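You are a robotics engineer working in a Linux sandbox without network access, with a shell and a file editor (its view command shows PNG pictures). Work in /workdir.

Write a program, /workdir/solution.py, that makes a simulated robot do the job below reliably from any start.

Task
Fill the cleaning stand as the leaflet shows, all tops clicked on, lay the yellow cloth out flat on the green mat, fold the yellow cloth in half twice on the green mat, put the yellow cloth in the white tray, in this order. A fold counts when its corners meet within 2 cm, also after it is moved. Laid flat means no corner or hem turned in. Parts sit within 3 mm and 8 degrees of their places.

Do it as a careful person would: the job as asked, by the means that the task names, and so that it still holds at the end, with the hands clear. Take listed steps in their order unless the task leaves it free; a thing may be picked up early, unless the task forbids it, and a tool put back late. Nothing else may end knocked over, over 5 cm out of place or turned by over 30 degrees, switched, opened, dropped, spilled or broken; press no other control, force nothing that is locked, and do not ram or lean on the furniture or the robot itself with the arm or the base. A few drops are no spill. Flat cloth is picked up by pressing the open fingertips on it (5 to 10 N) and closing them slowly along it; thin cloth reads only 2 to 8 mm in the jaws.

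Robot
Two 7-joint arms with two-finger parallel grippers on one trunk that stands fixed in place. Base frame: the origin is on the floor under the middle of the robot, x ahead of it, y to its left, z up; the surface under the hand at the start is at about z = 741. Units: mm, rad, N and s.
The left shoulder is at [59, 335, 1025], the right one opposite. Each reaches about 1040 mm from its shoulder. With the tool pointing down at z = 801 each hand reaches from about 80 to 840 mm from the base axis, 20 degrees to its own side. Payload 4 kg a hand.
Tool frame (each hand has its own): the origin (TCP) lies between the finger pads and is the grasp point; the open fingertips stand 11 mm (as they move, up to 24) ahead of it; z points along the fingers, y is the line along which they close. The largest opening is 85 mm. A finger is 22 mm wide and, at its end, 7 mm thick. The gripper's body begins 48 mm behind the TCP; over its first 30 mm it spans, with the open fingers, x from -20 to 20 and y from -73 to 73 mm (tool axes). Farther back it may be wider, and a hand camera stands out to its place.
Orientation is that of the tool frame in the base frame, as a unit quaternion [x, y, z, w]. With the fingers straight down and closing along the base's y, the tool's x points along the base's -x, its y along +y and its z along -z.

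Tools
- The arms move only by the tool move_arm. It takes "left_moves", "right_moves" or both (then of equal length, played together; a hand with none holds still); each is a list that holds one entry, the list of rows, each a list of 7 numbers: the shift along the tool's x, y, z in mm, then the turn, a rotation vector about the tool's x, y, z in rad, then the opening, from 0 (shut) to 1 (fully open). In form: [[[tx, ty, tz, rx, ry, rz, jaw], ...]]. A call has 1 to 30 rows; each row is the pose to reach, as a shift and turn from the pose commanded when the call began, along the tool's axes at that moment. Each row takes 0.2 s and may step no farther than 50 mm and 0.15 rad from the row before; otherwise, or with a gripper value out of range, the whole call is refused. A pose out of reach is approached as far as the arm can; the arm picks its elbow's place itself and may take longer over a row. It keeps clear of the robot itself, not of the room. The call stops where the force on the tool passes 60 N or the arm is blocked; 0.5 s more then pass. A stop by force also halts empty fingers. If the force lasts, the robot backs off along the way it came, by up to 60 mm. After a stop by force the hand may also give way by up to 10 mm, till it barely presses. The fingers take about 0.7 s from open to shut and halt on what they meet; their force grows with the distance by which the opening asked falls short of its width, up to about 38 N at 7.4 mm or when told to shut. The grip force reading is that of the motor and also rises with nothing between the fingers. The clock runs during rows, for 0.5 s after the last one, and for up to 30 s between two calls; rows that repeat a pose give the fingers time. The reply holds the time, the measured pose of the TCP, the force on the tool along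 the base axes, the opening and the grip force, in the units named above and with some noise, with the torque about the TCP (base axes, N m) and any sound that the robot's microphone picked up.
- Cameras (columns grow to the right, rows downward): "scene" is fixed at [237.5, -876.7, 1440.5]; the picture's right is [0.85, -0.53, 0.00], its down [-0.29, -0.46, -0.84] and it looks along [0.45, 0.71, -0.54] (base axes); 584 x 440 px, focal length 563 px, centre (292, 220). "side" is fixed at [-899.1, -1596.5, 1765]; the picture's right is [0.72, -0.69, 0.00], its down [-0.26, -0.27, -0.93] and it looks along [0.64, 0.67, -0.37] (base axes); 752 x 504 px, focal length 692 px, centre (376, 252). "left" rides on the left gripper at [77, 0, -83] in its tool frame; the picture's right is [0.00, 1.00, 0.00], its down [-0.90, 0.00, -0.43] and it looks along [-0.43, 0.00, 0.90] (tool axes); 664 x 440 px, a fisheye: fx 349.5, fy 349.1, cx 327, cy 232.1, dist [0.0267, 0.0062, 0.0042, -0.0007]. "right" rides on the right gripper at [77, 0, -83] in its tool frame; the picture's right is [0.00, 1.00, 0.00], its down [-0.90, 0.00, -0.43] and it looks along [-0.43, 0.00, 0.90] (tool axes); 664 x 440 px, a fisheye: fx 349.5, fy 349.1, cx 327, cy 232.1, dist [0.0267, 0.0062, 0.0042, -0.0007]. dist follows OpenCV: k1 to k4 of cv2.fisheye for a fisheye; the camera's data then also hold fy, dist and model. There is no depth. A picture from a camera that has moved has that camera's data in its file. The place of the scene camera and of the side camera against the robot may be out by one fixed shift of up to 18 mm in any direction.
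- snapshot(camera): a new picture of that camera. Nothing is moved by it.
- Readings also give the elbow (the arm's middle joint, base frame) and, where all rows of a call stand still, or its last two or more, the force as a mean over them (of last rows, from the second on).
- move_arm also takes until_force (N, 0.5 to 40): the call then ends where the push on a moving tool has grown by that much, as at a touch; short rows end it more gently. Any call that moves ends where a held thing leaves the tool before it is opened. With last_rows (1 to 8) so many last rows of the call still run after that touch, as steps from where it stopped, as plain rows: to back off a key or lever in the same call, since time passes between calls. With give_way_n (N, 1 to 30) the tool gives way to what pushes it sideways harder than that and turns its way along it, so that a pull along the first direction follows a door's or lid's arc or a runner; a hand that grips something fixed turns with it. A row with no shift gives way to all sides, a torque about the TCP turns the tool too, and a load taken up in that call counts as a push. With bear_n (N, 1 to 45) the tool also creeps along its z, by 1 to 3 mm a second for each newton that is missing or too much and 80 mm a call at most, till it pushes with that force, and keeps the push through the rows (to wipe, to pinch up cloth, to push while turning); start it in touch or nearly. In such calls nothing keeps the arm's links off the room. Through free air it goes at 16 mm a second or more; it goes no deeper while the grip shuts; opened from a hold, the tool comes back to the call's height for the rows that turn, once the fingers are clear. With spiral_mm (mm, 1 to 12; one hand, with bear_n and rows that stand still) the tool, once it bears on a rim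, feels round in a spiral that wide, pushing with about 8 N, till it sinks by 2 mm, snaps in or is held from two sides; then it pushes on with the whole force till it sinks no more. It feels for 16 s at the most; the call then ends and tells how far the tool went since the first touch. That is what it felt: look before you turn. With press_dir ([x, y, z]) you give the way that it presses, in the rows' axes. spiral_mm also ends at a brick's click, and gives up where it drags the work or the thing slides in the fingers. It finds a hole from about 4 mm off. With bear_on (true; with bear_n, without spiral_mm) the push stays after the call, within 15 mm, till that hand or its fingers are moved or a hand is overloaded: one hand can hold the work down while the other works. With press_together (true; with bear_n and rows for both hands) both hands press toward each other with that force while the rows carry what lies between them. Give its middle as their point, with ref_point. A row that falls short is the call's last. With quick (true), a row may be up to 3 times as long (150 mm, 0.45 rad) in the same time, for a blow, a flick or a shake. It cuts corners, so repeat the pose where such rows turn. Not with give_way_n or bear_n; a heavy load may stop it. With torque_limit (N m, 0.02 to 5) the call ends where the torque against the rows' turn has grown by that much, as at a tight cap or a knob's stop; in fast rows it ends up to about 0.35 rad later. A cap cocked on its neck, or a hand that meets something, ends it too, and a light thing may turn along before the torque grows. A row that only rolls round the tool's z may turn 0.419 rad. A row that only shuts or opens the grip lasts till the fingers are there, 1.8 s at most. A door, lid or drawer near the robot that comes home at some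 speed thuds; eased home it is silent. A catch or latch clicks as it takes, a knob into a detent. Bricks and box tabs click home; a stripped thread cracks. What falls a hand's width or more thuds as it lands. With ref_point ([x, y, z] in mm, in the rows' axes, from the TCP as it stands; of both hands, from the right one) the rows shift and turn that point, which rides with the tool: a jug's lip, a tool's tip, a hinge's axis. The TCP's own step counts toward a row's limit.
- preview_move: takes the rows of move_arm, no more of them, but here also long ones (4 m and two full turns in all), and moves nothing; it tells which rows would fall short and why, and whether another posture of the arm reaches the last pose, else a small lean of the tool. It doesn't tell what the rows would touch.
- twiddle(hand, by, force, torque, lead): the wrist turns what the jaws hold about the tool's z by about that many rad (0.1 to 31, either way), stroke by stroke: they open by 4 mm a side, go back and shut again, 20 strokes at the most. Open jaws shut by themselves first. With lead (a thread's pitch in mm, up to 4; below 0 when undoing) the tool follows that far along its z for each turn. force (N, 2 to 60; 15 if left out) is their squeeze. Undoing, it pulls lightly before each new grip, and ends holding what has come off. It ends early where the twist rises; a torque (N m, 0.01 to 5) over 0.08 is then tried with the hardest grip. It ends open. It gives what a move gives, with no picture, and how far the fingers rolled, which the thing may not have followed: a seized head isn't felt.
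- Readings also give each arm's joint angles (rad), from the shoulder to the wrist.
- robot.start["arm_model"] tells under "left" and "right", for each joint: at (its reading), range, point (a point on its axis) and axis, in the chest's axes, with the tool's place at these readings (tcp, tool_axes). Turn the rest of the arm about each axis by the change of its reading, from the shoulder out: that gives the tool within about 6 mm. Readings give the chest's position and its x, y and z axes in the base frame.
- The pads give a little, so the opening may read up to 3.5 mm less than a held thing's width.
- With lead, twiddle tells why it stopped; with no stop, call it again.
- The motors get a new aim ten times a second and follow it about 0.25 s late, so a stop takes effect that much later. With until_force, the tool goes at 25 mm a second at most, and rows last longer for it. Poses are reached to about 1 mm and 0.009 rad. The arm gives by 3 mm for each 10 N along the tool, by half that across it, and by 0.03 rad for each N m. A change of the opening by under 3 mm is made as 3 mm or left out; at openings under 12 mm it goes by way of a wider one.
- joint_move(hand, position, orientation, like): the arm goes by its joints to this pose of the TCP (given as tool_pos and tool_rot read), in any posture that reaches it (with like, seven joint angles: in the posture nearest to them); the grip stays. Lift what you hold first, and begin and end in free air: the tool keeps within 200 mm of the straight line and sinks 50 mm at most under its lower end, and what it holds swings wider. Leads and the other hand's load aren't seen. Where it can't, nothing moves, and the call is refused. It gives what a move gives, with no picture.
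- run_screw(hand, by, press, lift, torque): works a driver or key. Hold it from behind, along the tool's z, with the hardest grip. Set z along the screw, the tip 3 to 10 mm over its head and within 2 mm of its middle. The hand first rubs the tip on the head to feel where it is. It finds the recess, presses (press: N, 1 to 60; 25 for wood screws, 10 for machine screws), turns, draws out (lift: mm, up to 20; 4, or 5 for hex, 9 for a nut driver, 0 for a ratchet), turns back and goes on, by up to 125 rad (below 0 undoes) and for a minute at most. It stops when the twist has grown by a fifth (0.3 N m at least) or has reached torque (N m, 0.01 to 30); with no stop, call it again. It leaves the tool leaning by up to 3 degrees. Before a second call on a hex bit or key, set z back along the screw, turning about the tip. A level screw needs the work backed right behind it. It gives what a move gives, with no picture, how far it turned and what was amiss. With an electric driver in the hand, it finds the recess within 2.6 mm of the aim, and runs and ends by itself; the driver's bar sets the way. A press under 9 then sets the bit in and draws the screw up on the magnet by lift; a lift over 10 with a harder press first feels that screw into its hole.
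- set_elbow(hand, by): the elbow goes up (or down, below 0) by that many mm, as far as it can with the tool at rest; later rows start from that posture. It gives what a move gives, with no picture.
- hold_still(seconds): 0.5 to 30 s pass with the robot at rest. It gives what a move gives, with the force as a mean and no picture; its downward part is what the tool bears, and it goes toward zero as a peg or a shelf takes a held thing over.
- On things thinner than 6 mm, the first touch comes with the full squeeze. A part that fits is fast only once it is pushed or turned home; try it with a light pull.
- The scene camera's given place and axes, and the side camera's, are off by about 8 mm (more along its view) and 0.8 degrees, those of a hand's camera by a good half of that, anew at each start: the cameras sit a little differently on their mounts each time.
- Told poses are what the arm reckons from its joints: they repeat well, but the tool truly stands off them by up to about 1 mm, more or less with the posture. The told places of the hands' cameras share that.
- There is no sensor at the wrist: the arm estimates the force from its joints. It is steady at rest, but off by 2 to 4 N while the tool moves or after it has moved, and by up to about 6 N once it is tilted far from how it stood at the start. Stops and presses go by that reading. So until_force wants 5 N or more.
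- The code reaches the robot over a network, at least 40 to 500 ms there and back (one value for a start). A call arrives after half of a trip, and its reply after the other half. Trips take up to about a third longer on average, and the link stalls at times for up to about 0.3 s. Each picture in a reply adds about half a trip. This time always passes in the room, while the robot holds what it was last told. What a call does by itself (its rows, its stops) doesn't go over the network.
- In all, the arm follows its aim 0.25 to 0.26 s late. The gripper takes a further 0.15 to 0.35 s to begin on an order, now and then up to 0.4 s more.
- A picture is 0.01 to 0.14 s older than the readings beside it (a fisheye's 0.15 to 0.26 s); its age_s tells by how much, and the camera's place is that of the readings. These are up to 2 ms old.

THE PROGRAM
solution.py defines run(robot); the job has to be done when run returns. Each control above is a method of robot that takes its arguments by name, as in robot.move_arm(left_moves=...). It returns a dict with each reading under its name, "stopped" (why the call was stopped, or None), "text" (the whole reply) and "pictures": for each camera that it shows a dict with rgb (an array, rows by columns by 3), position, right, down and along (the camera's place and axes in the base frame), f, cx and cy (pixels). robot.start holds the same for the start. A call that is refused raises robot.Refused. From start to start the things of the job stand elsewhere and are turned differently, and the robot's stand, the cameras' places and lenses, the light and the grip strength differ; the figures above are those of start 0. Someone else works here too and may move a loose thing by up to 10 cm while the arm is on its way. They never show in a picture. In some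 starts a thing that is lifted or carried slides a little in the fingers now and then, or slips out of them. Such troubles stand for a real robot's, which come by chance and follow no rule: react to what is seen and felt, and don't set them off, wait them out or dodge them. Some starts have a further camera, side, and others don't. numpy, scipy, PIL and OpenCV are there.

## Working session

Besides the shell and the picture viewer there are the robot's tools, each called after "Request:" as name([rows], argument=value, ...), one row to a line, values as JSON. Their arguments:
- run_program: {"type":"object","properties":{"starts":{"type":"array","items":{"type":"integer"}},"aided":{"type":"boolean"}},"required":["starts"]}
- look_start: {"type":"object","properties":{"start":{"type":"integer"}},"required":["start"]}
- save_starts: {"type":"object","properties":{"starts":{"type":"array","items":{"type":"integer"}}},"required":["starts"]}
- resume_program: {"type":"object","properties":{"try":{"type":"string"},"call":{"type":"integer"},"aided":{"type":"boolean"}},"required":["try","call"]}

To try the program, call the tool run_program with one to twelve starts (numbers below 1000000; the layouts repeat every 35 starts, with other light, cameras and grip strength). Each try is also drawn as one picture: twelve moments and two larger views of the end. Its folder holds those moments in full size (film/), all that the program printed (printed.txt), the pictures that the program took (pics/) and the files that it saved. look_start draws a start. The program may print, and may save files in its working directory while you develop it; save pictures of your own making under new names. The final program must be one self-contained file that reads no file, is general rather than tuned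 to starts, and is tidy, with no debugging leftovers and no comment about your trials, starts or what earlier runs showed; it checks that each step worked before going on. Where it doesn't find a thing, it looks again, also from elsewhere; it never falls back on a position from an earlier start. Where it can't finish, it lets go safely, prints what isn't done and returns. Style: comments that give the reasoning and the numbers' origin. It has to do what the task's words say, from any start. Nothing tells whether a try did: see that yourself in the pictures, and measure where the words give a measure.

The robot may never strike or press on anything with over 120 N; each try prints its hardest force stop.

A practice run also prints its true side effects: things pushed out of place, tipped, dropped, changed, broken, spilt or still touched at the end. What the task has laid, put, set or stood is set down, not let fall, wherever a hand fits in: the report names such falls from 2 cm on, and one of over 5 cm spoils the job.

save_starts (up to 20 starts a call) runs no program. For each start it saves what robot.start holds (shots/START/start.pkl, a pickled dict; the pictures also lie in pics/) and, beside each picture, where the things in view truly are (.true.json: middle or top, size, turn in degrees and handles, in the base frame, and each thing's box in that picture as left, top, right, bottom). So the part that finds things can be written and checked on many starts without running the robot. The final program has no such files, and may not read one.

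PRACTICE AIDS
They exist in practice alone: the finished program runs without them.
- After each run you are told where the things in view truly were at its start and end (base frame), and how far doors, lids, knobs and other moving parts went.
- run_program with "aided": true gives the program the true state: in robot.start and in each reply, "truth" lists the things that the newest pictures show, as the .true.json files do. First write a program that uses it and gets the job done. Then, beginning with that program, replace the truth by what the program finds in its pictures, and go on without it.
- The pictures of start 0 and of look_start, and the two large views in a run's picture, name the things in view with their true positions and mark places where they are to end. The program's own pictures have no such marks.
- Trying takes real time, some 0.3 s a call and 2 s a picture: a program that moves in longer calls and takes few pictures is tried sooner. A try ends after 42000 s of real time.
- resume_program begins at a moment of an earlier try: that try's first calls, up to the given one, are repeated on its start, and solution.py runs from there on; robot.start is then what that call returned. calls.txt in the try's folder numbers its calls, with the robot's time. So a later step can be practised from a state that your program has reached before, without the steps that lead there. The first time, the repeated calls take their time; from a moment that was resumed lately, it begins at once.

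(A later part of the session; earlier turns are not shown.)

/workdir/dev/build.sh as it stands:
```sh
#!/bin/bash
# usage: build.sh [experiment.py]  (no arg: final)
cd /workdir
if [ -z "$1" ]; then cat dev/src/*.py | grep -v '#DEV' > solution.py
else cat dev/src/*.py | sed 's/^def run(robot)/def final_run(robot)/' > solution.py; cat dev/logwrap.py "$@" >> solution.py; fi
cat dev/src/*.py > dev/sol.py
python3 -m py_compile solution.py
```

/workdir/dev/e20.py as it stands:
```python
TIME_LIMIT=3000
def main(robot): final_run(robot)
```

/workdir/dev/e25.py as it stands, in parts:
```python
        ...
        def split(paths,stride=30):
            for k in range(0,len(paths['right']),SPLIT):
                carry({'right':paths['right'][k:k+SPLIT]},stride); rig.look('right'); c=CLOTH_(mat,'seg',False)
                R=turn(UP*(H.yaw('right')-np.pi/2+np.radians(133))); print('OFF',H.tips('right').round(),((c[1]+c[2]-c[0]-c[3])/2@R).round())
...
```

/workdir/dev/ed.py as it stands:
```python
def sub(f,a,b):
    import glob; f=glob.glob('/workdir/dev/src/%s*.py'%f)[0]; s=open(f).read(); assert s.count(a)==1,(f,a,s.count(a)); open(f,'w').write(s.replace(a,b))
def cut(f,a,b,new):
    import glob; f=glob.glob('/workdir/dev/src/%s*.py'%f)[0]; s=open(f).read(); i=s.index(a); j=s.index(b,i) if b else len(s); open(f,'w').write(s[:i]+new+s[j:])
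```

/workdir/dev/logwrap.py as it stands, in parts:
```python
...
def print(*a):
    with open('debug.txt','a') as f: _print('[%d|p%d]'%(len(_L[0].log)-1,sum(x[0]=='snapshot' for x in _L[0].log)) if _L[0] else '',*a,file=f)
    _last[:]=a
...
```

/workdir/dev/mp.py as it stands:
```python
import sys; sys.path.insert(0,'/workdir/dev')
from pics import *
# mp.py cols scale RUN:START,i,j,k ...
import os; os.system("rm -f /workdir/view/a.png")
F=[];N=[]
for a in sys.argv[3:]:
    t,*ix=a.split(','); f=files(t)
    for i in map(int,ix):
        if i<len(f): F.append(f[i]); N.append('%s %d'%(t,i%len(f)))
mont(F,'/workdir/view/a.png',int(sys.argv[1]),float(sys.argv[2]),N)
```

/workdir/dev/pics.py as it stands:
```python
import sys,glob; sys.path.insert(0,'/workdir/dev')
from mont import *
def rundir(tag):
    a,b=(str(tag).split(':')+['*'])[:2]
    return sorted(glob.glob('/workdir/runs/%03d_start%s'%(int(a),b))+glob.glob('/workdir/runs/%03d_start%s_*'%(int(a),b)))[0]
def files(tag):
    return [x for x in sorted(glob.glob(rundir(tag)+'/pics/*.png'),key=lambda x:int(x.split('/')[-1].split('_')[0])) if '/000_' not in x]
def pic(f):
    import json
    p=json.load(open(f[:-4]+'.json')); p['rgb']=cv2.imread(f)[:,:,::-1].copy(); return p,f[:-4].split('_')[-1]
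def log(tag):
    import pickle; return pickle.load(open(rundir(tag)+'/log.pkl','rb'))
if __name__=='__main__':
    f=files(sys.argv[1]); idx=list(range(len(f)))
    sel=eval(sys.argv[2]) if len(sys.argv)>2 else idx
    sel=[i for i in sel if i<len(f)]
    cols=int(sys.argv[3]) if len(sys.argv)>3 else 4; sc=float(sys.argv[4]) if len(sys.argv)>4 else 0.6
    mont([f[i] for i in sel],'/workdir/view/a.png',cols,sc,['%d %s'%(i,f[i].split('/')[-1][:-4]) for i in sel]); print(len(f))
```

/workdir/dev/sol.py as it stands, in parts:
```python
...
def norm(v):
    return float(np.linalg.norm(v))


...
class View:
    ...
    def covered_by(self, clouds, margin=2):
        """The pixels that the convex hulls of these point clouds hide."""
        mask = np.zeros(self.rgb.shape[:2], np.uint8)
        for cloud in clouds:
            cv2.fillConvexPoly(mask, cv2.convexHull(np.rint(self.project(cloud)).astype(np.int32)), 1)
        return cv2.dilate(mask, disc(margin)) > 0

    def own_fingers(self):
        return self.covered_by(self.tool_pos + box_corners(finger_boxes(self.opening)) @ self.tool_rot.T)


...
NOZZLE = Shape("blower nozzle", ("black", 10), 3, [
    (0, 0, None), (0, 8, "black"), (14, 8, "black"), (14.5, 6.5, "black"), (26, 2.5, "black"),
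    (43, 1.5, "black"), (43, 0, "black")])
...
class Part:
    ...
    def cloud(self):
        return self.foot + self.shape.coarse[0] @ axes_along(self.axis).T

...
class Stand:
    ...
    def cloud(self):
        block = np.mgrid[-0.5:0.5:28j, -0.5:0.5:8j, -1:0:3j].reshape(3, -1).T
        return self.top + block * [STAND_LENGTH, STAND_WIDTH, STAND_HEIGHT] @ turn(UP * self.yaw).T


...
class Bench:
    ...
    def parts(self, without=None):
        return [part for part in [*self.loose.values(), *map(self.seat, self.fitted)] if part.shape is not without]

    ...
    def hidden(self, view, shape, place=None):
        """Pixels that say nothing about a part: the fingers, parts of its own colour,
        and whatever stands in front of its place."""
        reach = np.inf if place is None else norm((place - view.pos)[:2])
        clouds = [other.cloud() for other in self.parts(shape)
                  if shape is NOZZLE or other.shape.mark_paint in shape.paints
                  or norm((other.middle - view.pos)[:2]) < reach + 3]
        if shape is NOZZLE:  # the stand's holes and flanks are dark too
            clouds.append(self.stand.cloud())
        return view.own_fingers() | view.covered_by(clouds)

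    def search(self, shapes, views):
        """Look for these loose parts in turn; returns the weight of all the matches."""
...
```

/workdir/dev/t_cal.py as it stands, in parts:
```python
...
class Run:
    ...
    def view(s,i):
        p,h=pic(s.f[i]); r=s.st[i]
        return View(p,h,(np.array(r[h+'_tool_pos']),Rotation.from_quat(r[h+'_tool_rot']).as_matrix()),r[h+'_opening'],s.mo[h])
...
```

```bash
cd /workdir && python3 dev/cs.py 90 | cut -c1-1100; grep -n 'sight blower\|TROUBLE\|placed\|stand 0\|align' runs/090_start159/debug.txt | tail -50 | cut -c1-170; cat dev/src/45_partsight.py | head -105
```

```text
159: | | | | | | | | | !( dropper cap is no longer where it was) | | | | | | | !(the blower nozzle is not in its place) !(the blower nozzle is not in its place) !(the blower nozzle is not in its place) !(the blower nozzle is not in its place) !(the blower nozzle is not in its place) !(the blower nozzle is not in its place) NOT:: the blower nozzle is not in its place.
177: stand(0 troubles) | .28#71 r8.8 l2.1 c277 r2.1 c323 l2.1 c328 .69#98 P2.3 .79#101 | .99#102 FLAT P2.3/2.3 | .49#108 oh26/26 R(0.27,4,0.97,0) F2.9:3.8/2.9:2.9 | .25#117 S9 R(0.79,5,0.98,0) E3.9 S9 | .25#123 S13 R(5,1,0.96,0) in-8 Done.
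178: stand(0 troubles) | .25#73 r2.4 l2.1 c302 .49#84 P2.4 .67#87 | .82#88 f1.2 P7.7/2.4 .83#94 | 1.01#95 FLAT P2.8/2.4 | .51#101 oh22/25 R(8,3,0.98,0) F2.8:10.0/2.8:7.2 | .26#110 S7 R(3,7,0.97,0) E5.9 S6 !(commanded pose is now the measured one) | .26#115 S7 R(1,7,0.97,0) in290 E3.8 S7 | .26#121 S14 R(8,1,0.96,0) in-21 Done.
181: stand(1 troubles) | .30#82 r1.6 l36.4 c307 r1.6 c259 l2.0 c324 .41#110 P2.3 .81#113 | .99#114 FLAT P2.3/10.4 | .49#120 oh26/28 R(7,1,0.96,0) P2.0 l2.9 c241 r7.5 c196 l2.0 c275 r2.0 c330 l2.0 c321 .47#159 P2.0 .77#162 | .99#163 FLAT P2.3/2.3 | .50#169 oh24/25 R(4,4,0.97,0) F2.9:3.0/3.6:0.1 | .25#178 S7 R(0.3,6,0.97,0) E2.9 S8 | .24#184 S14 R(7,2,0.91,30) in-8 Done.
182: stand(0 troubles) | .28#71 r2.4 l1.6 c299 .50#82 P2.4 .63#85 | .79#86 f1.3 P4.4/2.4 .82#92 | 1.01#93 FLAT P2.4/2.4 | .50#99 oh24/27 R(5,3,0.97,0) F2.4:35.8/2.8:2.9 | .26#108 S4 R(3,6,0.97,0) E6.0 S4 | .25#114 S8 R(2,2,0.98,0) in-5 Done.
183: stand(3 troubles) | .31#94 r0.0 P2.1 l2.1 c349 .56#106 P2.3 .74#109 | 1.00#110 FLAT P2.3/2.3 | .50#116 oh27/23 R(4,5,0.96,0) F2.9:11.5/9.1:1.5 | .27#125 S15 R(4,10,0.96,0) E5.7 S14 | .25#131 S8 R(3,2,0.96,0) in-13 Done.
189: stand(0 troubles) | .31#72 r0.0 P2.4 l2.0 c320 .48#82 !(no second corner lies open) r2.0 c318 l1.6 c322 .55#98 P2.0 .78#101 | 1.00#102 FLAT P2.4/2.4 | .49#108 oh23/31 R(4,5,0.95,0) F2.8:15.9/2.8:3.6 | .26#117 S19 R(2,14,0.95,0) E7.6 S21 | .25#123 S23 R(5,2,0.95,0) in-16 Done.
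192: stand(0 troubles) | .29#71 r2.1 l2.1 c299 .52#83 P2.1 .77#86 | 1.00#87 FLAT P2.3/2.3 | .51#93 oh22/23 R(8,5,0.96,0) F2.3:16.3/2.3:15.3 | .26#102 S10 R(2,7,0.97,0) E4.8 S10 | .25#108 S10 R(6,3,0.95,0) in-18 Done.
196: stand(3 troubles) | .23#98 r2.6 l2.0 c167 r2.0 c310 l2.0 c321 .55#121 P2.3 .76#124 | .98#125 FLAT P2.3/2.3 | .49#131 oh28/25 R(5,2,0.96,0) F3.3:2.8/2.6:5.0 | .26#140 S19 R(4,7,0.96,0) P4.3 l0.7 c239 !(the cloth is not in the fingers) | .17#151 r3.3 l2.3 c244 r1.7 c276 l2.0 c308 .43#175 P2.3 .78#178 | .99#179 FLAT P2.3/2.3 | .49#185 oh26/24 R(9,2,0.95,0) F2.6:21.5/2.6:12.7 | .26#194 S12 R(4,7,0.97,0) E4.3 S12 | .26#200 S16 R(8,6,0.94,0) P2.0 l2.3 c299 .35#209 P2.6 .77#212 | .99#213 FLAT P2.3/2.3 | .50#219 oh23/24 R(6,3,0.97,0) F2.3:22.0/2.3:15.1 | .26#228 S12 R(2,8,0.96,0) E4.3 S10 | .25#234 S9 R(4,3,0.96,0) in-19 Done.
198: stand(1 troubles) | .30#88 r0.0 P2.4 l1.9 c297 .51#98 P2.4 .65#101 | .82#102 f1.2 P2.9/2.4 .82#108 | 1.01#109 FLAT P2.4/2.4 | .50#115 oh24/27 R(3,3,0.97,0) F2.9:8.0/2.4:42.1 !(e strip's end slipped from the fingers) | .49#119 oh29/27 R(0.82,2,0.96,0) F3.2:2.6/3.2:3.7 | .26#128 S6 R(1,6,0.97,0) E5.1 S8 | .25#134 S10 R(5,0.05,0.96,0) in-25 Done.
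204: stand(1 troubles) | .30#80 r0.0 P1.9 l1.9 c308 .46#91 !(no second corner lies open) r1.9 c316 l0.0 l0.0 l1.9 c319 .53#124 P1.9 .77#127 | 1.00#128 FLAT P2.4/2.4 | .50#134 oh23/25 R(5,5,0.97,0) F3.2:1.8/3.5:0.4 | .26#143 S11 R(4,8,0.97,0) E4.0 S10 | .25#149 S11 R(2,1,0.96,0) in-23 Done.
207: stand(1 troubles) | .23#79 r3.0 l1.9 c278 r1.9 c322 l1.9 c326 .67#105 P3.0 .73#108 | .99#109 FLAT P2.2/10.0 | .49#115 oh25/24 R(4,0.85,0.98,1) P1.9 l2.2 c241 r1.9 c201 l1.9 c251 r1.9 c279 l1.9 c316 .49#157 P2.2 .73#160 | .99#161 FLAT P2.2/2.2 | .50#167 oh25/21 R(6,2,0.97,0) F3.0:12.0/3.0:10.7 | .25#176 S15 R(3,5,0.96,0) E6.3 S12 | .25#182 S12 R(6,2,0.95,0) in-6 Done.
72:[147|p38] placed ([691.0, 211.0, 777.0], 0) ([691.0, 211.0, 777.0], 0)
76:[153|p40] sight blower bulb [-0.6  1.6  0. ] share 0.94 ERR [-0.3  0.1 -0.5] tilt 0/0
80:[153|p40] align [-0.19 -0.56  0.33 -0.52 -0.17  0.35  0.07  0.87] ERR [-0.2 -0.8 -1. ] yaw -0.5
94:[174|p44] placed ([706.0, 377.0, 822.0], 0) ([706.0, 377.0, 787.0], 0)
98:[180|p46] sight blower bulb [0.  0.6 0. ] share 0.95 ERR [ 0.   0.1 -0.5] tilt 0/0
102:[180|p46] align [-0.06 -1.04  0.07 -0.06 -0.14 -0.89  0.08  1.35  0.04  1.48] ERR [-0.  -0.3 -1. ] yaw -0.2
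116:[201|p50] placed ([695.0, 241.0, 812.0], 0) ([695.0, 241.0, 780.0], 0)
130:[238|p54] sight blower bulb [-0.4  0.   0. ] share 0.94 ERR [-0.3  0.1 -0.5] tilt 0/0
134:[238|p54] align [-0.14 -0.99  0.2  -0.15  0.12 -0.42 -1.06  1.22  0.35  1.06] ERR [-0.1 -0.5 -1. ] yaw 0.0
137:[243|p55] TROUBLE the dropper cap is no longer where it was
138:[262|p61] stand 0.68500936 ERR [ 0.1 -2.  -1. ] yaw -1.7
151:[280|p64] sight blower bulb [-1.    1.85  0.  ] share 0.95 ERR [-0.2  0.2 -0.5] tilt 0/0
155:[280|p64] align [-0.13 -0.91  0.2  -0.17  0.14 -0.46 -1.03  1.19  0.3   1.2 ] ERR [-0.  -0.4 -1. ] yaw -0.0
177:[334|p70] sight blower bulb [-0.15  0.15  0.  ] share 0.95 ERR [-0.1  0.2 -0.5] tilt 0/0
181:[334|p70] align [-0.15 -0.79  0.11 -0.19  0.31 -0.43 -1.12  1.37  0.26  1.12] ERR [-0.1 -0.4 -1. ] yaw -0.1
196:[356|p74] placed ([696.0, 275.0, 805.0], 0) ([696.0, 275.0, 777.0], 0)
200:[360|p75] sight blower nozzle [-0.3  -0.15  0.  ] share 0.84 ERR [ 0.5 -0.4 -1. ] tilt 90/90
206:[372|p76] sight blower nozzle [ 2.4 -1.   0. ] share 0.85 ERR [ 1.3 -1.   0.1] tilt 90/90
212:[386|p78] sight blower bulb [-0.25 -0.15  0.  ] share 0.94 ERR [-0.2 -0.1 -0.5] tilt 0/0
216:[386|p78] align [-0.13 -0.55  0.19 -0.15  0.14 -0.16 -1.12  0.79  0.32  0.28] ERR [-0.1 -0.7 -1. ] yaw 0.0
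218:[391|p79] sight blower nozzle [-0.4 -1.   0. ] share 0.56 ERR [ 0.  -1.2 -0.5] tilt 0/0
221:[396|p80] sight blower bulb [0.15 0.6  0.  ] share 0.95 ERR [ 0.1  0.3 -0.5] tilt 0/0
228:[408|p82] sight blower nozzle [0. 0. 0.] share 0.00 ERR [-1.1 -1.3 -0.5] tilt 0/1
229:[414|p84] sight blower nozzle [1.4 0.8 0. ] share 0.46 ERR [ 0.3 -0.5 -0.5] tilt 0/1
230:[414|p84] TROUBLE the blower nozzle is not in its place
231:[433|p90] stand 0.7540027 ERR [ 2.3 -0.2 -1. ] yaw -1.7
232:[433|p90] sight blower nozzle [-4.45 -1.9   0.  ] share 0.67 ERR [-2.4 -2.7 -0.5] tilt 0/1
238:[439|p92] sight blower nozzle [-1.  1.  0.] share 0.40 ERR [ 1.   0.2 -0.5] tilt 0/1
239:[446|p94] sight blower nozzle [-1.25  0.15  0.  ] share 0.49 ERR [ 0.8 -0.7 -0.5] tilt 0/1
240:[446|p94] TROUBLE the blower nozzle is not in its place
241:[465|p100] stand 0.7623919 ERR [ 2.3 -0.2 -1. ] yaw -0.5
242:[465|p100] sight blower nozzle [-3.65 -1.25  0.  ] share 0.73 ERR [-2.1 -2.  -0.5] tilt 0/1
248:[471|p102] sight blower nozzle [-0.75  1.1   0.  ] share 0.37 ERR [ 0.8  0.3 -0.5] tilt 0/1
249:[478|p104] sight blower nozzle [-1.15 -0.15  0.  ] share 0.49 ERR [ 0.4 -0.9 -0.5] tilt 0/1
250:[478|p104] TROUBLE the blower nozzle is not in its place
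251:[497|p110] stand 0.7449256 ERR [ 2.3 -0.2 -1. ] yaw -1.7
252:[497|p110] sight blower nozzle [-3.45 -1.85  0.  ] share 0.67 ERR [-1.4 -2.7 -0.5] tilt 0/1
258:[503|p112] sight blower nozzle [-1.    2.25  0.  ] share 0.40 ERR [ 1.   1.4 -0.5] tilt 0/1
259:[510|p114] sight blower nozzle [-1.25 -0.15  0.  ] share 0.47 ERR [ 0.8 -1.  -0.5] tilt 0/1
260:[510|p114] TROUBLE the blower nozzle is not in its place
261:[529|p120] stand 0.76392794 ERR [ 2.3 -0.2 -1. ] yaw -0.5
262:[529|p120] sight blower nozzle [-3.25 -1.4   0.  ] share 0.69 ERR [-1.7 -2.2 -0.5] tilt 0/1
268:[535|p122] sight blower nozzle [-0.85  1.    0.  ] share 0.36 ERR [ 0.7  0.2 -0.5] tilt 0/1
269:[542|p124] sight blower nozzle [-0.85  0.15  0.  ] share 0.46 ERR [ 0.7 -0.6 -0.5] tilt 0/1
270:[542|p124] TROUBLE the blower nozzle is not in its place
271:[561|p130] stand 0.76961726 ERR [ 2.3 -0.2 -1. ] yaw -0.5
272:[561|p130] sight blower nozzle [-2.4 -1.   0. ] share 0.65 ERR [-0.9 -1.8 -0.5] tilt 0/1
278:[567|p132] sight blower nozzle [-0.85  0.75  0.  ] share 0.39 ERR [ 0.7 -0.  -0.5] tilt 0/1
279:[574|p134] sight blower nozzle [-0.85  0.15  0.  ] share 0.47 ERR [ 0.7 -0.6 -0.5] tilt 0/1
280:[574|p134] TROUBLE the blower nozzle is not in its place

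# ---------------------------------------------------------------- finding the parts

# Hue (degrees) and saturation after white balance.
HUES = {"grey": (0, 0.0), "mat": (153, 0.32), "blue": (218, 0.5), "red": (3, 0.68), "purple": (265, 0.38),
        "orange": (23, 0.7), "teal": (184, 0.38)}
CHROMA = {paint: saturation * np.exp(1j * np.radians(hue)) for paint, (hue, saturation) in HUES.items()}


def paint_map(view, paint):
    """For each pixel, from -1 (another colour) to 1 (this paint); 0 on a blurred edge."""
    if paint not in view.paint_maps:
        chroma = view.saturation * np.exp(1j * np.radians(view.hue))
        if paint in CHROMA:
            own = np.abs(chroma - CHROMA[paint]) ** 2
            rating = 1.5 * np.min([(np.abs(chroma - other) ** 2 - own) / abs(other - CHROMA[paint]) ** 2
                                   for name, other in CHROMA.items() if name != paint], axis=0)
        elif paint == "band":  # so thin that it only tints its pixels orange
            tint = (chroma / CHROMA["orange"]).real * view.hued(0, 50, 0.03, 0.45)
            rating = 11 * cv2.morphologyEx(tint.astype(np.float32), cv2.MORPH_TOPHAT, disc(8)) - 1.4
        elif paint in ("black", "brown"):  # dark against surroundings that may lie in shadow
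            around = cv2.medianBlur(np.uint8(np.clip(view.value, 0.7, 1.2) * 200), 81) / 200
            rating = np.minimum(6 * (0.58 - view.value / around), 10 * (0.45 - view.saturation))
            rating[view.hued(120, 185, 0.2, 0.15)] = -1  # the mat in deep shadow
            rating = cv2.morphologyEx(rating.astype(np.float32), cv2.MORPH_CLOSE, disc(3))  # highlights
            if paint == "brown":
                warm = view.hued(-15, 50, 0.1, 0.1) & (rating > 0)
                rating = np.where(cv2.blur(warm.astype(np.float32), (9, 9)) > 0.2, rating, -1)
        else:  # white is only a little lighter than the bench, so it merely counts where it lacks
            square = np.ones((61, 61), np.uint8)
            shine = np.clip(cv2.morphologyEx(view.value, cv2.MORPH_TOPHAT, square) - 0.25, -0.03, 0)
            rating = shine + np.minimum(3 * (0.25 - view.saturation), 0)
        view.paint_maps[paint] = np.clip(rating, -1, 3 if paint == "band" else 1).astype(np.float32)
    return view.paint_maps[paint]


class Matcher:
    """Rates places of one shape by how well its paints agree with some views."""

    def __init__(self, shape, views, unknown, floor=-np.inf):
        """`unknown` masks the pixels of each view that count neither way; whatever lies
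        below `floor` is hidden."""
        self.shape, self.views, self.floor = shape, views, floor
        self.known = [(~mask).astype(np.float32) for mask in unknown]
        self.maps = [[cv2.GaussianBlur(paint_map(view, paint) * known, (0, 0), 1.2) for paint in shape.paints]
                     for view, known in zip(views, self.known)]

    def in_sight(self, part, places, view):
        """Which surface points the part itself does not hide."""
        toward = unit((view.pos - part.foot) @ axes_along(part.axis) - places)
        probes = places + toward * np.array([3.0, 6, 10, 15, 22, 30])[:, None, None]
        heights, radii, _ = zip(*self.shape.profile)
        solid = np.interp(probes[..., 2], heights, radii, left=0, right=0) - 0.3
        return ~np.any(np.hypot(probes[..., 0], probes[..., 1]) < solid, axis=0)

    def rate(self, parts, skin, sights=None):
        """For each trial place: pixels that agree less those that don't, and how many
        pixels of the shape's telling paint ought to be seen."""
        places, normals, paints = skin
        frames = np.array([axes_along(part.axis).T for part in parts])
        points = np.array([part.foot for part in parts])[:, None] + places @ frames
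        normals = normals @ frames * (points[..., 2:] > self.floor)
        score, expected = np.zeros(len(parts)), np.zeros(len(parts))
        for k, view in enumerate(self.views):
            toward = view.pos - points
            area = np.maximum(np.sum(normals * toward, -1), 0) * view.focal[0] ** 2 / np.sum(toward ** 2, -1) ** 1.5
            pixels = view.project(points)
            area *= view.inside(pixels) * (True if sights is None else sights[k])
            for index, paint in enumerate(self.shape.paints):
                own = paints == index
                score += np.sum(area[:, own] * sample(self.maps[k][index], pixels[:, own]), axis=1)
                if paint != "white":
                    expected += np.sum(area[:, own] * sample(self.known[k], pixels[:, own]), axis=1)
        return score, expected

    def settle(self, part, freedoms, steps=(2.0, 1.0, 0.4, 0.15)):
        """Climb to the best place nearby. Freedoms are rows of (shift, turn) for 1 mm.
        Returns the part, a weight to rank it by, and the share of its paint that is there."""
        trials = np.array(list(itertools.product((0, -1, 1), repeat=len(freedoms)))) @ np.array(freedoms)
        for step in steps:
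            skin = self.shape.coarse if step > 1 else self.shape.fine
            sights = [self.in_sight(part, skin[0], view) for view in self.views]
            for _ in range(8):
                parts = [part.moved(step * trial[:3], step * trial[3:]) for trial in trials]
                score, expected = self.rate(parts, skin, sights)
                best = int(np.argmax(score))
                part = parts[best]
                if best == 0:
                    break
        hits = (score[best] + expected[best]) / 2
        share = max(hits, 0) / max(expected[best], 30)
        return part, hits * min(share, 1) ** 2, share


def sliding(part):
    """The freedoms of a part that rests on a level surface."""
    return np.diag([1, 1, 1, 0, 0, 2 / part.shape.height])[[0, 1, 5] if part.lying else [0, 1]]


def bench_grid(mat, pitch):
    """Points over the part of the bench where parts can be, as a picture's rows and columns."""
    x, y = np.meshgrid(np.arange(BENCH_FRONT, LEAFLET + 20, pitch), np.arange(-mat.half, BENCH_LEFT + 4, pitch))
    return mat.to_base(np.dstack([x, y, np.full_like(x, -MAT_THICKNESS)]))
```

```bash
cd /workdir/dev && python3 - <<'E'
import glob,re
for d in sorted(glob.glob('/workdir/runs/0[789]*_start*')+glob.glob('/workdir/runs/09*_start*')):
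    try: D=open(d+'/debug.txt').read().split('\n')
    except: continue
    k=[i for i,l in enumerate(D) if 'STAND DONE' in l]
    if not k: continue
    k=k[0]; s=[(re.search(r'sight (\w+ \w+)',l)[1][:8],re.search(r'share ([\d.]+)',l)[1]) for l in D[k-10:k] if '] sight' in l]
    print(d[-12:],' '.join('%s %s'%(a.replace('blower n','NOZ'),b) for a,b in s))
E
python3 mp.py 3 0.6 90:159,81,82,83,90,91,93
```

```text
/074_start62 NOZ 0.00 NOZ 0.66 lens bru 0.67 spray ca 0.83 swab cap 0.87 dropper  0.92 NOZ 0.53
/074_start63 NOZ 0.00 NOZ 0.77 lens bru 0.64 spray ca 0.86 swab cap 0.91 dropper  0.94 NOZ 0.69
/074_start64 NOZ 0.00 NOZ 0.59 lens bru 0.76 spray ca 0.87 swab cap 0.92 dropper  0.94 NOZ 0.54
/074_start67 NOZ 0.00 NOZ 0.56 lens bru 0.70 spray ca 0.87 swab cap 0.88 dropper  0.93 NOZ 0.54
/074_start68 NOZ 0.00 NOZ 0.69 lens bru 0.74 spray ca 0.86 swab cap 0.91 dropper  0.94 NOZ 0.63
/074_start69 NOZ 0.00 NOZ 0.55 lens bru 0.70 spray ca 0.83 swab cap 0.87 dropper  0.93 NOZ 0.43 NOZ 0.55
/074_start70 NOZ 0.00 NOZ 0.65 lens bru 0.74 spray ca 0.84 swab cap 0.89 dropper  0.94 NOZ 0.49 NOZ 0.61
/074_start71 NOZ 0.00 NOZ 0.55 lens bru 0.67 spray ca 0.82 swab cap 0.89 dropper  0.93 NOZ 0.48 NOZ 0.54
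/074_start76 NOZ 0.00 NOZ 0.62 lens bru 0.72 spray ca 0.86 swab cap 0.91 dropper  0.94 NOZ 0.56
/074_start77 NOZ 0.00 NOZ 0.75 lens bru 0.69 spray ca 0.86 swab cap 0.91 dropper  0.93 NOZ 0.59
/074_start78 NOZ 0.00 NOZ 0.54 lens bru 0.70 spray ca 0.85 swab cap 0.90 dropper  0.94 NOZ 0.49 NOZ 0.57
/074_start95 NOZ 0.00 NOZ 0.76 lens bru 0.74 spray ca 0.86 swab cap 0.90 dropper  0.93 NOZ 0.73
075_start104 NOZ 0.00 NOZ 0.62 lens bru 0.71 spray ca 0.86 swab cap 0.88 dropper  0.93 NOZ 0.55
075_start111 NOZ 0.00 NOZ 0.63 lens bru 0.71 spray ca 0.82 swab cap 0.88 dropper  0.93 NOZ 0.56
075_start113 NOZ 0.00 NOZ 0.61 lens bru 0.69 spray ca 0.87 swab cap 0.93 dropper  0.95 NOZ 0.57
075_start130 NOZ 0.00 NOZ 0.76 lens bru 0.73 spray ca 0.85 swab cap 0.89 dropper  0.93 NOZ 0.79
/075_start72 NOZ 0.00 NOZ 0.71 lens bru 0.77 spray ca 0.88 swab cap 0.93 dropper  0.95 NOZ 0.68
/075_start73 NOZ 0.00 NOZ 0.70 lens bru 0.69 spray ca 0.87 swab cap 0.88 dropper  0.94 NOZ 0.69
/075_start84 NOZ 0.00 NOZ 0.71 lens bru 0.75 spray ca 0.87 swab cap 0.92 dropper  0.94 NOZ 0.66
/075_start87 NOZ 0.00 NOZ 0.65 lens bru 0.76 spray ca 0.87 swab cap 0.90 dropper  0.94 NOZ 0.61
/075_start91 NOZ 0.00 NOZ 0.78 lens bru 0.78 spray ca 0.86 swab cap 0.91 dropper  0.94 NOZ 0.75
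/075_start93 NOZ 0.00 NOZ 0.55 lens bru 0.74 spray ca 0.87 swab cap 0.88 dropper  0.92 NOZ 0.44 NOZ 0.57
/075_start99 NOZ 0.00 NOZ 0.62 lens bru 0.74 spray ca 0.87 swab cap 0.90 dropper  0.93 NOZ 0.53
/088_start65 NOZ 0.00 NOZ 0.58 lens bru 0.73 spray ca 0.82 swab cap 0.89 dropper  0.93 NOZ 0.47 NOZ 0.59
/088_start66 NOZ 0.00 NOZ 0.65 lens bru 0.74 spray ca 0.87 swab cap 0.92 dropper  0.94 NOZ 0.56
/088_start74 NOZ 0.00 NOZ 0.62 lens bru 0.75 spray ca 0.86 swab cap 0.90 dropper  0.93 NOZ 0.53
/088_start75 NOZ 0.00 NOZ 0.80 lens bru 0.78 spray ca 0.88 swab cap 0.89 dropper  0.94 NOZ 0.77
/088_start79 NOZ 0.00 NOZ 0.64 lens bru 0.70 spray ca 0.83 swab cap 0.88 dropper  0.93 NOZ 0.50 NOZ 0.65
/088_start80 NOZ 0.00 NOZ 0.54 lens bru 0.73 spray ca 0.77 swab cap 0.89 dropper  0.94 NOZ 0.46 NOZ 0.54
/088_start81 NOZ 0.00 NOZ 0.76 lens bru 0.72 spray ca 0.87 swab cap 0.90 dropper  0.94 NOZ 0.76
/088_start82 NOZ 0.00 NOZ 0.76 lens bru 0.68 spray ca 0.85 swab cap 0.90 dropper  0.94 NOZ 0.66
/088_start83 NOZ 0.68 lens bru 0.70 spray ca 0.86 swab cap 0.90 dropper  0.92 NOZ 0.43 NOZ 0.54
/088_start92 NOZ 0.00 NOZ 0.68 lens bru 0.72 spray ca 0.86 swab cap 0.92 dropper  0.94 NOZ 0.53
/088_start95 NOZ 0.00 NOZ 0.74 lens bru 0.74 spray ca 0.85 swab cap 0.89 dropper  0.94 NOZ 0.68
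089_start140 NOZ 0.00 NOZ 0.58 lens bru 0.75 spray ca 0.86 swab cap 0.90 dropper  0.93 NOZ 0.47 NOZ 0.57
089_start141 NOZ 0.00 NOZ 0.58 lens bru 0.71 spray ca 0.88 swab cap 0.91 dropper  0.93 NOZ 0.51
089_start153 NOZ 0.00 NOZ 0.63 lens bru 0.75 spray ca 0.87 swab cap 0.92 dropper  0.94 NOZ 0.58
089_start155 NOZ 0.00 NOZ 0.63 lens bru 0.72 spray ca 0.83 swab cap 0.91 dropper  0.94 NOZ 0.55
089_start156 NOZ 0.00 NOZ 0.70 lens bru 0.72 spray ca 0.81 swab cap 0.83 dropper  0.92 NOZ 0.59
089_start158 NOZ 0.00 NOZ 0.61 lens bru 0.69 spray ca 0.82 swab cap 0.89 dropper  0.94 NOZ 0.56
089_start159 NOZ 0.40 NOZ 0.71 lens bru 0.68 spray ca 0.88 swab cap 0.92 dropper  0.94 NOZ 0.62
089_start160 NOZ 0.00 NOZ 0.81 lens bru 0.76 spray ca 0.85 swab cap 0.89 dropper  0.93 NOZ 0.79
089_start164 NOZ 0.00 NOZ 0.73 lens bru 0.74 spray ca 0.86 swab cap 0.88 dropper  0.92 NOZ 0.71
089_start166 NOZ 0.00 NOZ 0.78 lens bru 0.71 spray ca 0.86 swab cap 0.88 dropper  0.93 NOZ 0.72
089_start167 NOZ 0.00 NOZ 0.55 lens bru 0.69 spray ca 0.84 swab cap 0.87 dropper  0.92 NOZ 0.46 NOZ 0.57
089_start168 NOZ 0.00 NOZ 0.80 lens bru 0.70 spray ca 0.86 swab cap 0.90 dropper  0.94 NOZ 0.77
090_start177 NOZ 0.00 NOZ 0.61 lens bru 0.73 spray ca 0.86 swab cap 0.90 dropper  0.93 NOZ 0.55
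090_start177 NOZ 0.00 NOZ 0.61 lens bru 0.73 spray ca 0.86 swab cap 0.90 dropper  0.93 NOZ 0.55
090_start178 NOZ 0.00 NOZ 0.53 lens bru 0.69 spray ca 0.86 swab cap 0.87 dropper  0.93 NOZ 0.46 NOZ 0.58
090_start178 NOZ 0.00 NOZ 0.53 lens bru 0.69 spray ca 0.86 swab cap 0.87 dropper  0.93 NOZ 0.46 NOZ 0.58
090_start181 NOZ 0.00 NOZ 0.64 lens bru 0.75 spray ca 0.85 swab cap 0.89 dropper  0.93 NOZ 0.59
090_start181 NOZ 0.00 NOZ 0.64 lens bru 0.75 spray ca 0.85 swab cap 0.89 dropper  0.93 NOZ 0.59
090_start182 NOZ 0.00 NOZ 0.82 lens bru 0.71 spray ca 0.85 swab cap 0.92 dropper  0.95 NOZ 0.79
090_start182 NOZ 0.00 NOZ 0.82 lens bru 0.71 spray ca 0.85 swab cap 0.92 dropper  0.95 NOZ 0.79
090_start183 NOZ 0.00 NOZ 0.64 lens bru 0.70 spray ca 0.86 swab cap 0.90 dropper  0.94 NOZ 0.53
090_start183 NOZ 0.00 NOZ 0.64 lens bru 0.70 spray ca 0.86 swab cap 0.90 dropper  0.94 NOZ 0.53
090_start189 NOZ 0.00 NOZ 0.64 lens bru 0.74 spray ca 0.87 swab cap 0.92 dropper  0.94 NOZ 0.62
090_start189 NOZ 0.00 NOZ 0.64 lens bru 0.74 spray ca 0.87 swab cap 0.92 dropper  0.94 NOZ 0.62
090_start192 NOZ 0.00 NOZ 0.60 lens bru 0.73 spray ca 0.86 swab cap 0.90 dropper  0.94 NOZ 0.51
090_start192 NOZ 0.00 NOZ 0.60 lens bru 0.73 spray ca 0.86 swab cap 0.90 dropper  0.94 NOZ 0.51
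090_start196 NOZ 0.00 NOZ 0.78 lens bru 0.71 spray ca 0.85 swab cap 0.86 dropper  0.93 NOZ 0.72
090_start196 NOZ 0.00 NOZ 0.78 lens bru 0.71 spray ca 0.85 swab cap 0.86 dropper  0.93 NOZ 0.72
090_start198 NOZ 0.00 NOZ 0.59 lens bru 0.71 spray ca 0.81 swab cap 0.87 dropper  0.93 NOZ 0.49 NOZ 0.55
090_start198 NOZ 0.00 NOZ 0.59 lens bru 0.71 spray ca 0.81 swab cap 0.87 dropper  0.93 NOZ 0.49 NOZ 0.55
090_start204 NOZ 0.00 NOZ 0.58 lens bru 0.74 spray ca 0.86 swab cap 0.90 dropper  0.94 NOZ 0.53
090_start204 NOZ 0.00 NOZ 0.58 lens bru 0.74 spray ca 0.86 swab cap 0.90 dropper  0.94 NOZ 0.53
090_start207 NOZ 0.00 NOZ 0.61 lens bru 0.70 spray ca 0.86 swab cap 0.92 dropper  0.94 NOZ 0.54
090_start207 NOZ 0.00 NOZ 0.61 lens bru 0.70 spray ca 0.86 swab cap 0.92 dropper  0.94 NOZ 0.54
```

View /workdir/view/a.png

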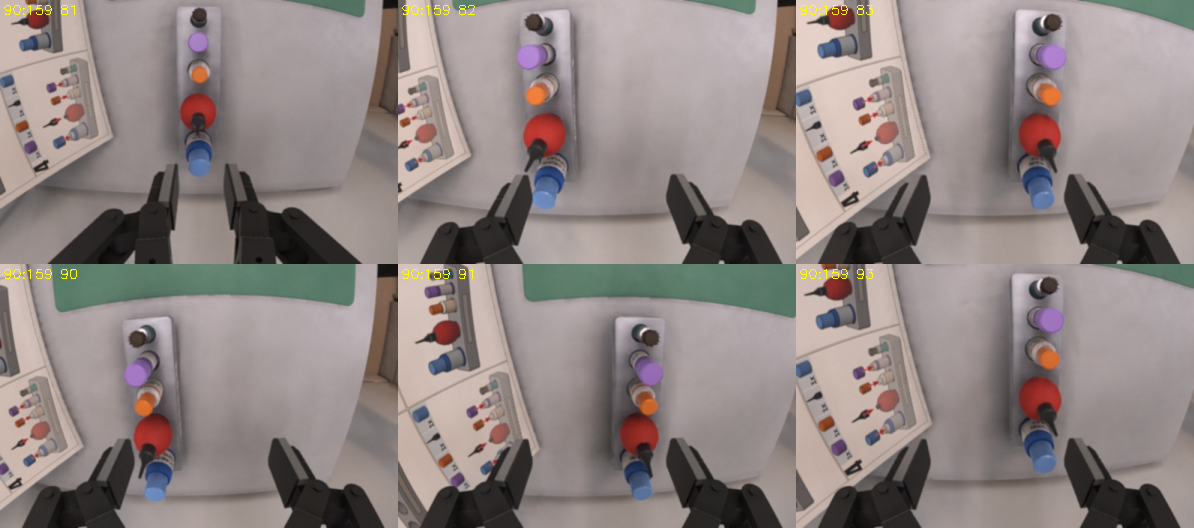

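```bash
cd /workdir/dev && cat pics.py; cat src/50_stand.py | head -40; sed -n 1,122p src/40_partmodel.py | grep -n "= Shape\|^TOPS\|^CAPS\|^BODIES" -A2 | head -50
```

```text
import sys,glob; sys.path.insert(0,'/workdir/dev')
from mont import *
def rundir(tag):
    a,b=(str(tag).split(':')+['*'])[:2]
    return sorted(glob.glob('/workdir/runs/%03d_start%s'%(int(a),b))+glob.glob('/workdir/runs/%03d_start%s_*'%(int(a),b)))[0]
def files(tag):
    return [x for x in sorted(glob.glob(rundir(tag)+'/pics/*.png'),key=lambda x:int(x.split('/')[-1].split('_')[0])) if '/000_' not in x]
def pic(f):
    import json
    p=json.load(open(f[:-4]+'.json')); p['rgb']=cv2.imread(f)[:,:,::-1].copy(); return p,f[:-4].split('_')[-1]
def log(tag):
    import pickle; return pickle.load(open(rundir(tag)+'/log.pkl','rb'))
if __name__=='__main__':
    f=files(sys.argv[1]); idx=list(range(len(f)))
    sel=eval(sys.argv[2]) if len(sys.argv)>2 else idx
    sel=[i for i in sel if i<len(f)]
    cols=int(sys.argv[3]) if len(sys.argv)>3 else 4; sc=float(sys.argv[4]) if len(sys.argv)>4 else 0.6
    mont([f[i] for i in sel],'/workdir/view/a.png',cols,sc,['%d %s'%(i,f[i].split('/')[-1][:-4]) for i in sel]); print(len(f))

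# ---------------------------------------------------------------- the stand

# Each body's hole: distance from the stand's middle toward its narrow end, and radius.
HOLES = {SPRAY: (-77.5, 18.0), BULB: (-23.5, 15.0), GLUE: (24.0, 13.0), TUBE: (57.5, 11.0), BRUSH: (87.5, 9.0)}
STAND_LENGTH, STAND_WIDTH, STAND_HEIGHT, HOLE_DEPTH = 212.0, 56.0, 30.0, 22.0


class Stand:
    """The middle of the stand's top face, and the yaw from its wide to its narrow end."""

    def __init__(self, top, yaw):
        self.top, self.yaw = top, yaw

    def hole(self, shape):
        return self.top + HOLES[shape][0] * heading(self.yaw)

    def cloud(self):
        block = np.mgrid[-0.5:0.5:28j, -0.5:0.5:8j, -1:0:3j].reshape(3, -1).T
        return self.top + block * [STAND_LENGTH, STAND_WIDTH, STAND_HEIGHT] @ turn(UP * self.yaw).T


def ring(radius, count):
    return radius * np.array([heading(2 * np.pi * k / count) for k in range(count)])


def shifted(image, offset):
    """The image whose every pixel shows what lay `offset` (columns, rows) away from it."""
    return cv2.warpAffine(image, np.float32([[1, 0, -offset[0]], [0, 1, -offset[1]]]), image.shape[::-1])


def search_stand(views, mat):
    """Find the row of five places that each show an empty hole or the body that belongs
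    there. Returns the stand, to about 2 mm, and how well it fits (1 at best)."""
    pitch = 2.0
    grid = bench_grid(mat, pitch) + UP * STAND_HEIGHT
    fingers = [view.own_fingers() for view in views]
    light = seen_from_above(views, [np.log(view.value + 0.05) for view in views], fingers, grid)
    signs = {}
    for shape, (_, radius) in HOLES.items():
37:SPRAY = Shape("spray bottle", ("blue", 55), 35, [
38-    (0, 0, None), (0, 17, "blue"), (24, 17, "blue"), (50, 17, "white"), (58, 17, "blue"), (64, 15.5, "blue"),
39-    (66, 9.8, "blue"), (76, 9.8, "white"), (76, 6.2, "white"), (88, 6.2, "white"), (88, 0, "white")])
40:BULB = Shape("blower bulb", ("red", 46), 35, [
41-    (0, 0, None), (0, 14, "red"), (23, 14, "red"), (31, 19.3, "red"), (39, 21.8, "red"), (46, 22.5, "red"),
42-    (54, 21.6, "red"), (62, 18.5, "red"), (68, 14, "red"), (72.5, 8, "red"), (73, 4.2, "red"),
--
44:GLUE = Shape("glue remover", ("band", 40), 30, [
45-    (0, 0, None), (0, 12, "white"), (39, 12, "white"), (42, 12, "band"), (47, 12, "white"), (52, 7, "white"),
46-    (57, 6, "white"), (68, 1.5, "white"), (68, 0, "white")])
47:TUBE = Shape("swab tube", ("purple", 54), 35, [
48-    (0, 0, None), (0, 10, "purple"), (24, 10, "purple"), (48, 10, "white"), (60, 10, "purple"),
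49-    (60, 8.3, "purple"), (67, 8.3, "white"), (74, 6, "white"), (74, 0, "white")])
50:BRUSH = Shape("lens brush", ("brown", 64), 30, [
51-    (0, 0, None), (0, 8, "teal"), (41, 8, "teal"), (51, 8, None), (51, 6.5, None), (66, 8, "brown"),
52-    (69, 5, "brown"), (69, 0, "brown")])
53:SPRAY_CAP = Shape("spray cap", ("blue", 18), 6, [
54-    (0, 0, None), (0, 12.4, "blue"), (24, 12.4, "blue"), (26, 11, "blue"), (26, 0, "blue")])
55:NOZZLE = Shape("blower nozzle", ("black", 10), 3, [
56-    (0, 0, None), (0, 8, "black"), (14, 8, "black"), (14.5, 6.5, "black"), (26, 2.5, "black"),
57-    (43, 1.5, "black"), (43, 0, "black")])
58:DROPPER_CAP = Shape("dropper cap", ("orange", 14), 4, [
59-    (0, 0, None), (0, 8.5, "orange"), (20, 8.5, "orange"), (21, 7.5, "orange"),
60-    (21, 0, "orange")])
61:SWAB_CAP = Shape("swab cap", ("purple", 12), 4, [
62-    (0, 0, None), (0, 10.5, "purple"), (16.5, 10.5, "purple"), (18, 9.3, "purple"),
63-    (18, 0, "purple")])
--
67:BODIES = [SPRAY, BULB, GLUE, TUBE, BRUSH]
68-# For each top: its body, the height of its foot on that body once it has clicked, and the
69-# length of the tight stretch before the click (both by touch).
70:TOPS = {SPRAY_CAP: (SPRAY, 66.0, 1.3), SWAB_CAP: (TUBE, 60.0, 1.3), DROPPER_CAP: (GLUE, 52.0, 1.5),
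71-        NOZZLE: (BULB, 73.0, 6.5)}
72:CAPS = (SPRAY_CAP, SWAB_CAP, DROPPER_CAP)
73-
74-
```

```bash
cd /workdir/dev && grep -ln "cal.pkl" *.py | head; cat top.py | head -30; grep -n "def getview\|def view_of\|def views" -A14 *.py | head -50
```

```text
logwrap.py
t_cal.py
t_sw.py
from t_cal import *
import re,ast
# top.py COLS SIZE RUN:START,i,j  -> rectified top views centred on the cloth, true corners (red), next touch points (blue)
cols,S=int(sys.argv[1]),int(sys.argv[2]); T=[]
for a in sys.argv[3:]:
    tag,*ix=a.split(','); R=load(tag); L=open(rundir(tag)+'/debug.txt').read().split('\n'); off=0 if 'mat [' not in ''.join(L[:3]).replace('true mat','') else 1
    for i in ix:
        V=R.view(int(i))
        try: P=Patch(V,R.mat); c=P.box()[0]; ar=P.area/297**2
        except Trouble: c=np.zeros(3); ar=0
        u,v=np.meshgrid(np.linspace(210,-210,S),np.linspace(210,-210,S))
        g=c+np.dstack([v,u,0*u+1.5])
        im=np.ascontiguousarray(sample(V.rgb,V.project(R.mat.to_base(g)))[...,::-1]).astype(np.float32)
        im=np.clip(im+2.5*(im-cv2.GaussianBlur(im,(0,0),4))*(np.abs(im-cv2.GaussianBlur(im,(0,0),4)).max(axis=2,keepdims=True)<25),0,255).astype(np.uint8)
        px=lambda p:(int((210-(p[1]-c[1]))*S/420),int((210-(p[0]-c[0]))*S/420))
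        k=[n for n,l in enumerate(L) if '|p%d] CLOTH  ['%(int(i)+off) in l]; txt=''
        if k:
            for n,p in enumerate(ast.literal_eval(re.search(r'\[\[.*\]\]',L[k[0]]).group())): cv2.circle(im,px(p),3,(0,0,255),-1); cv2.putText(im,str(n),px(p),0,0.4,(0,0,200),1)
            for l in L[k[0]+1:]:
                if ' patch ' in l: txt+=' ->'+l.split()[3]; break
                if m:=re.search(r'(?:felt \w+|shut right) \[(.*?)\]',l): cv2.circle(im,px([float(x) for x in m[1].split()]),3,(255,0,0),-1)
                if 'pinched' in l: txt+=' '+'/'.join(re.findall(r"(?:right|left)'?,? ([\d.]+)",l))
        cv2.putText(im,'%s %s %.2f'%(tag,i,ar),(3,14),0,0.45,(0,0,255),1); cv2.putText(im,txt,(3,S-6),0,0.45,(0,0,255),1); T.append(im)
while len(T)%cols: T.append(0*T[0])
cv2.imwrite('/workdir/view/a.png',np.vstack([np.hstack(T[k:k+cols]) for k in range(0,len(T),cols)]))
```

```bash
cd /workdir && python3 - <<'E'
import sys; sys.path.insert(0,'dev')
from ed import *
cut('55','''        reach = np.inf if place is None''','''        return view.own_fingers() | view.covered_by(clouds)''','''        def in_front(other):  # of two that stand on each other, that is the upper one
            return norm((other - view.pos)[:2]) < norm((place - view.pos)[:2]) + np.copysign(3, other[2] - place[2])

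        dark = shape is NOZZLE and (place is None or shape in self.loose)  # like the shadows and holes down there
        clouds = [other.cloud() for other in self.parts(shape)
                  if dark or other.shape.mark_paint in shape.paints or place is None or in_front(other.middle)]
        if dark:
            clouds.append(self.stand.cloud())
''')
E
dev/build.sh dev/e20.py; cd dev; cat t_cal.py | head -30
```

```text
import sys,time; sys.path.insert(0,'/workdir/dev')
from pics import *; from sol import *; from truth import truth
import sol
np.set_printoptions(precision=2,suppress=True,linewidth=200)
class Run:
    def __init__(s,tag,mo=None):
        s.tag=tag; s.f=files(tag); s.L=log(tag); s.st=[]; s.tr=[]; s.call=[]; last=s.L[0][2]; T={}
        for k,(n,kw,r) in enumerate(s.L):
            if 'time_s' in r: last=r
            t=r.get('truth') or []
            for x in (t['things'] if isinstance(t,dict) else t): T[x['name']]=x
            if n=='snapshot': s.st.append(last); s.tr.append(dict(T)); s.call.append(k)
        s.f=s.f[-len(s.st):] if len(s.f)==len(s.st)+1 else s.f
        s.mo=mo or {h:np.zeros(7) for h in HANDS}
    def view(s,i):
        p,h=pic(s.f[i]); r=s.st[i]
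        return View(p,h,(np.array(r[h+'_tool_pos']),Rotation.from_quat(r[h+'_tool_rot']).as_matrix()),r[h+'_opening'],s.mo[h])
    def cal(s,sel=range(12),verbose=False):
        V=[s.view(i) for i in sel]; t=time.time(); s.mat,s.mo=calibrate(V,rough_mat(V,741)); mat,mo=s.mat,s.mo
        if verbose: print(s.tag,mat.centre,'%.2f %.2f'%(np.degrees(mat.yaw),mat.half*2),*[np.r_[mo[h][:3],np.degrees(mo[h][3:6]),100*mo[h][6]] for h in HANDS],'med %.2f'%np.median(abs(calibrate.fit.fun)),'%.1fs'%(time.time()-t))
        return s
NAMES=dict(zip(['screen spray bottle','dust blower bulb','glue remover bottle','swab tube','lens brush','spray cap','blower nozzle','dropper cap','swab cap'],[SPRAY,BULB,GLUE,TUBE,BRUSH,SPRAY_CAP,NOZZLE,DROPPER_CAP,SWAB_CAP]))
sol.ERR=lambda p:''; sol.TRUE=lambda p:''
def load(tag):
    import pickle; m,mo=pickle.load(open(rundir(tag)+'/cal.pkl','rb')); R=Run(tag,mo); R.mat=Mat(*m); return R
sol.BAD=lambda p:False
```

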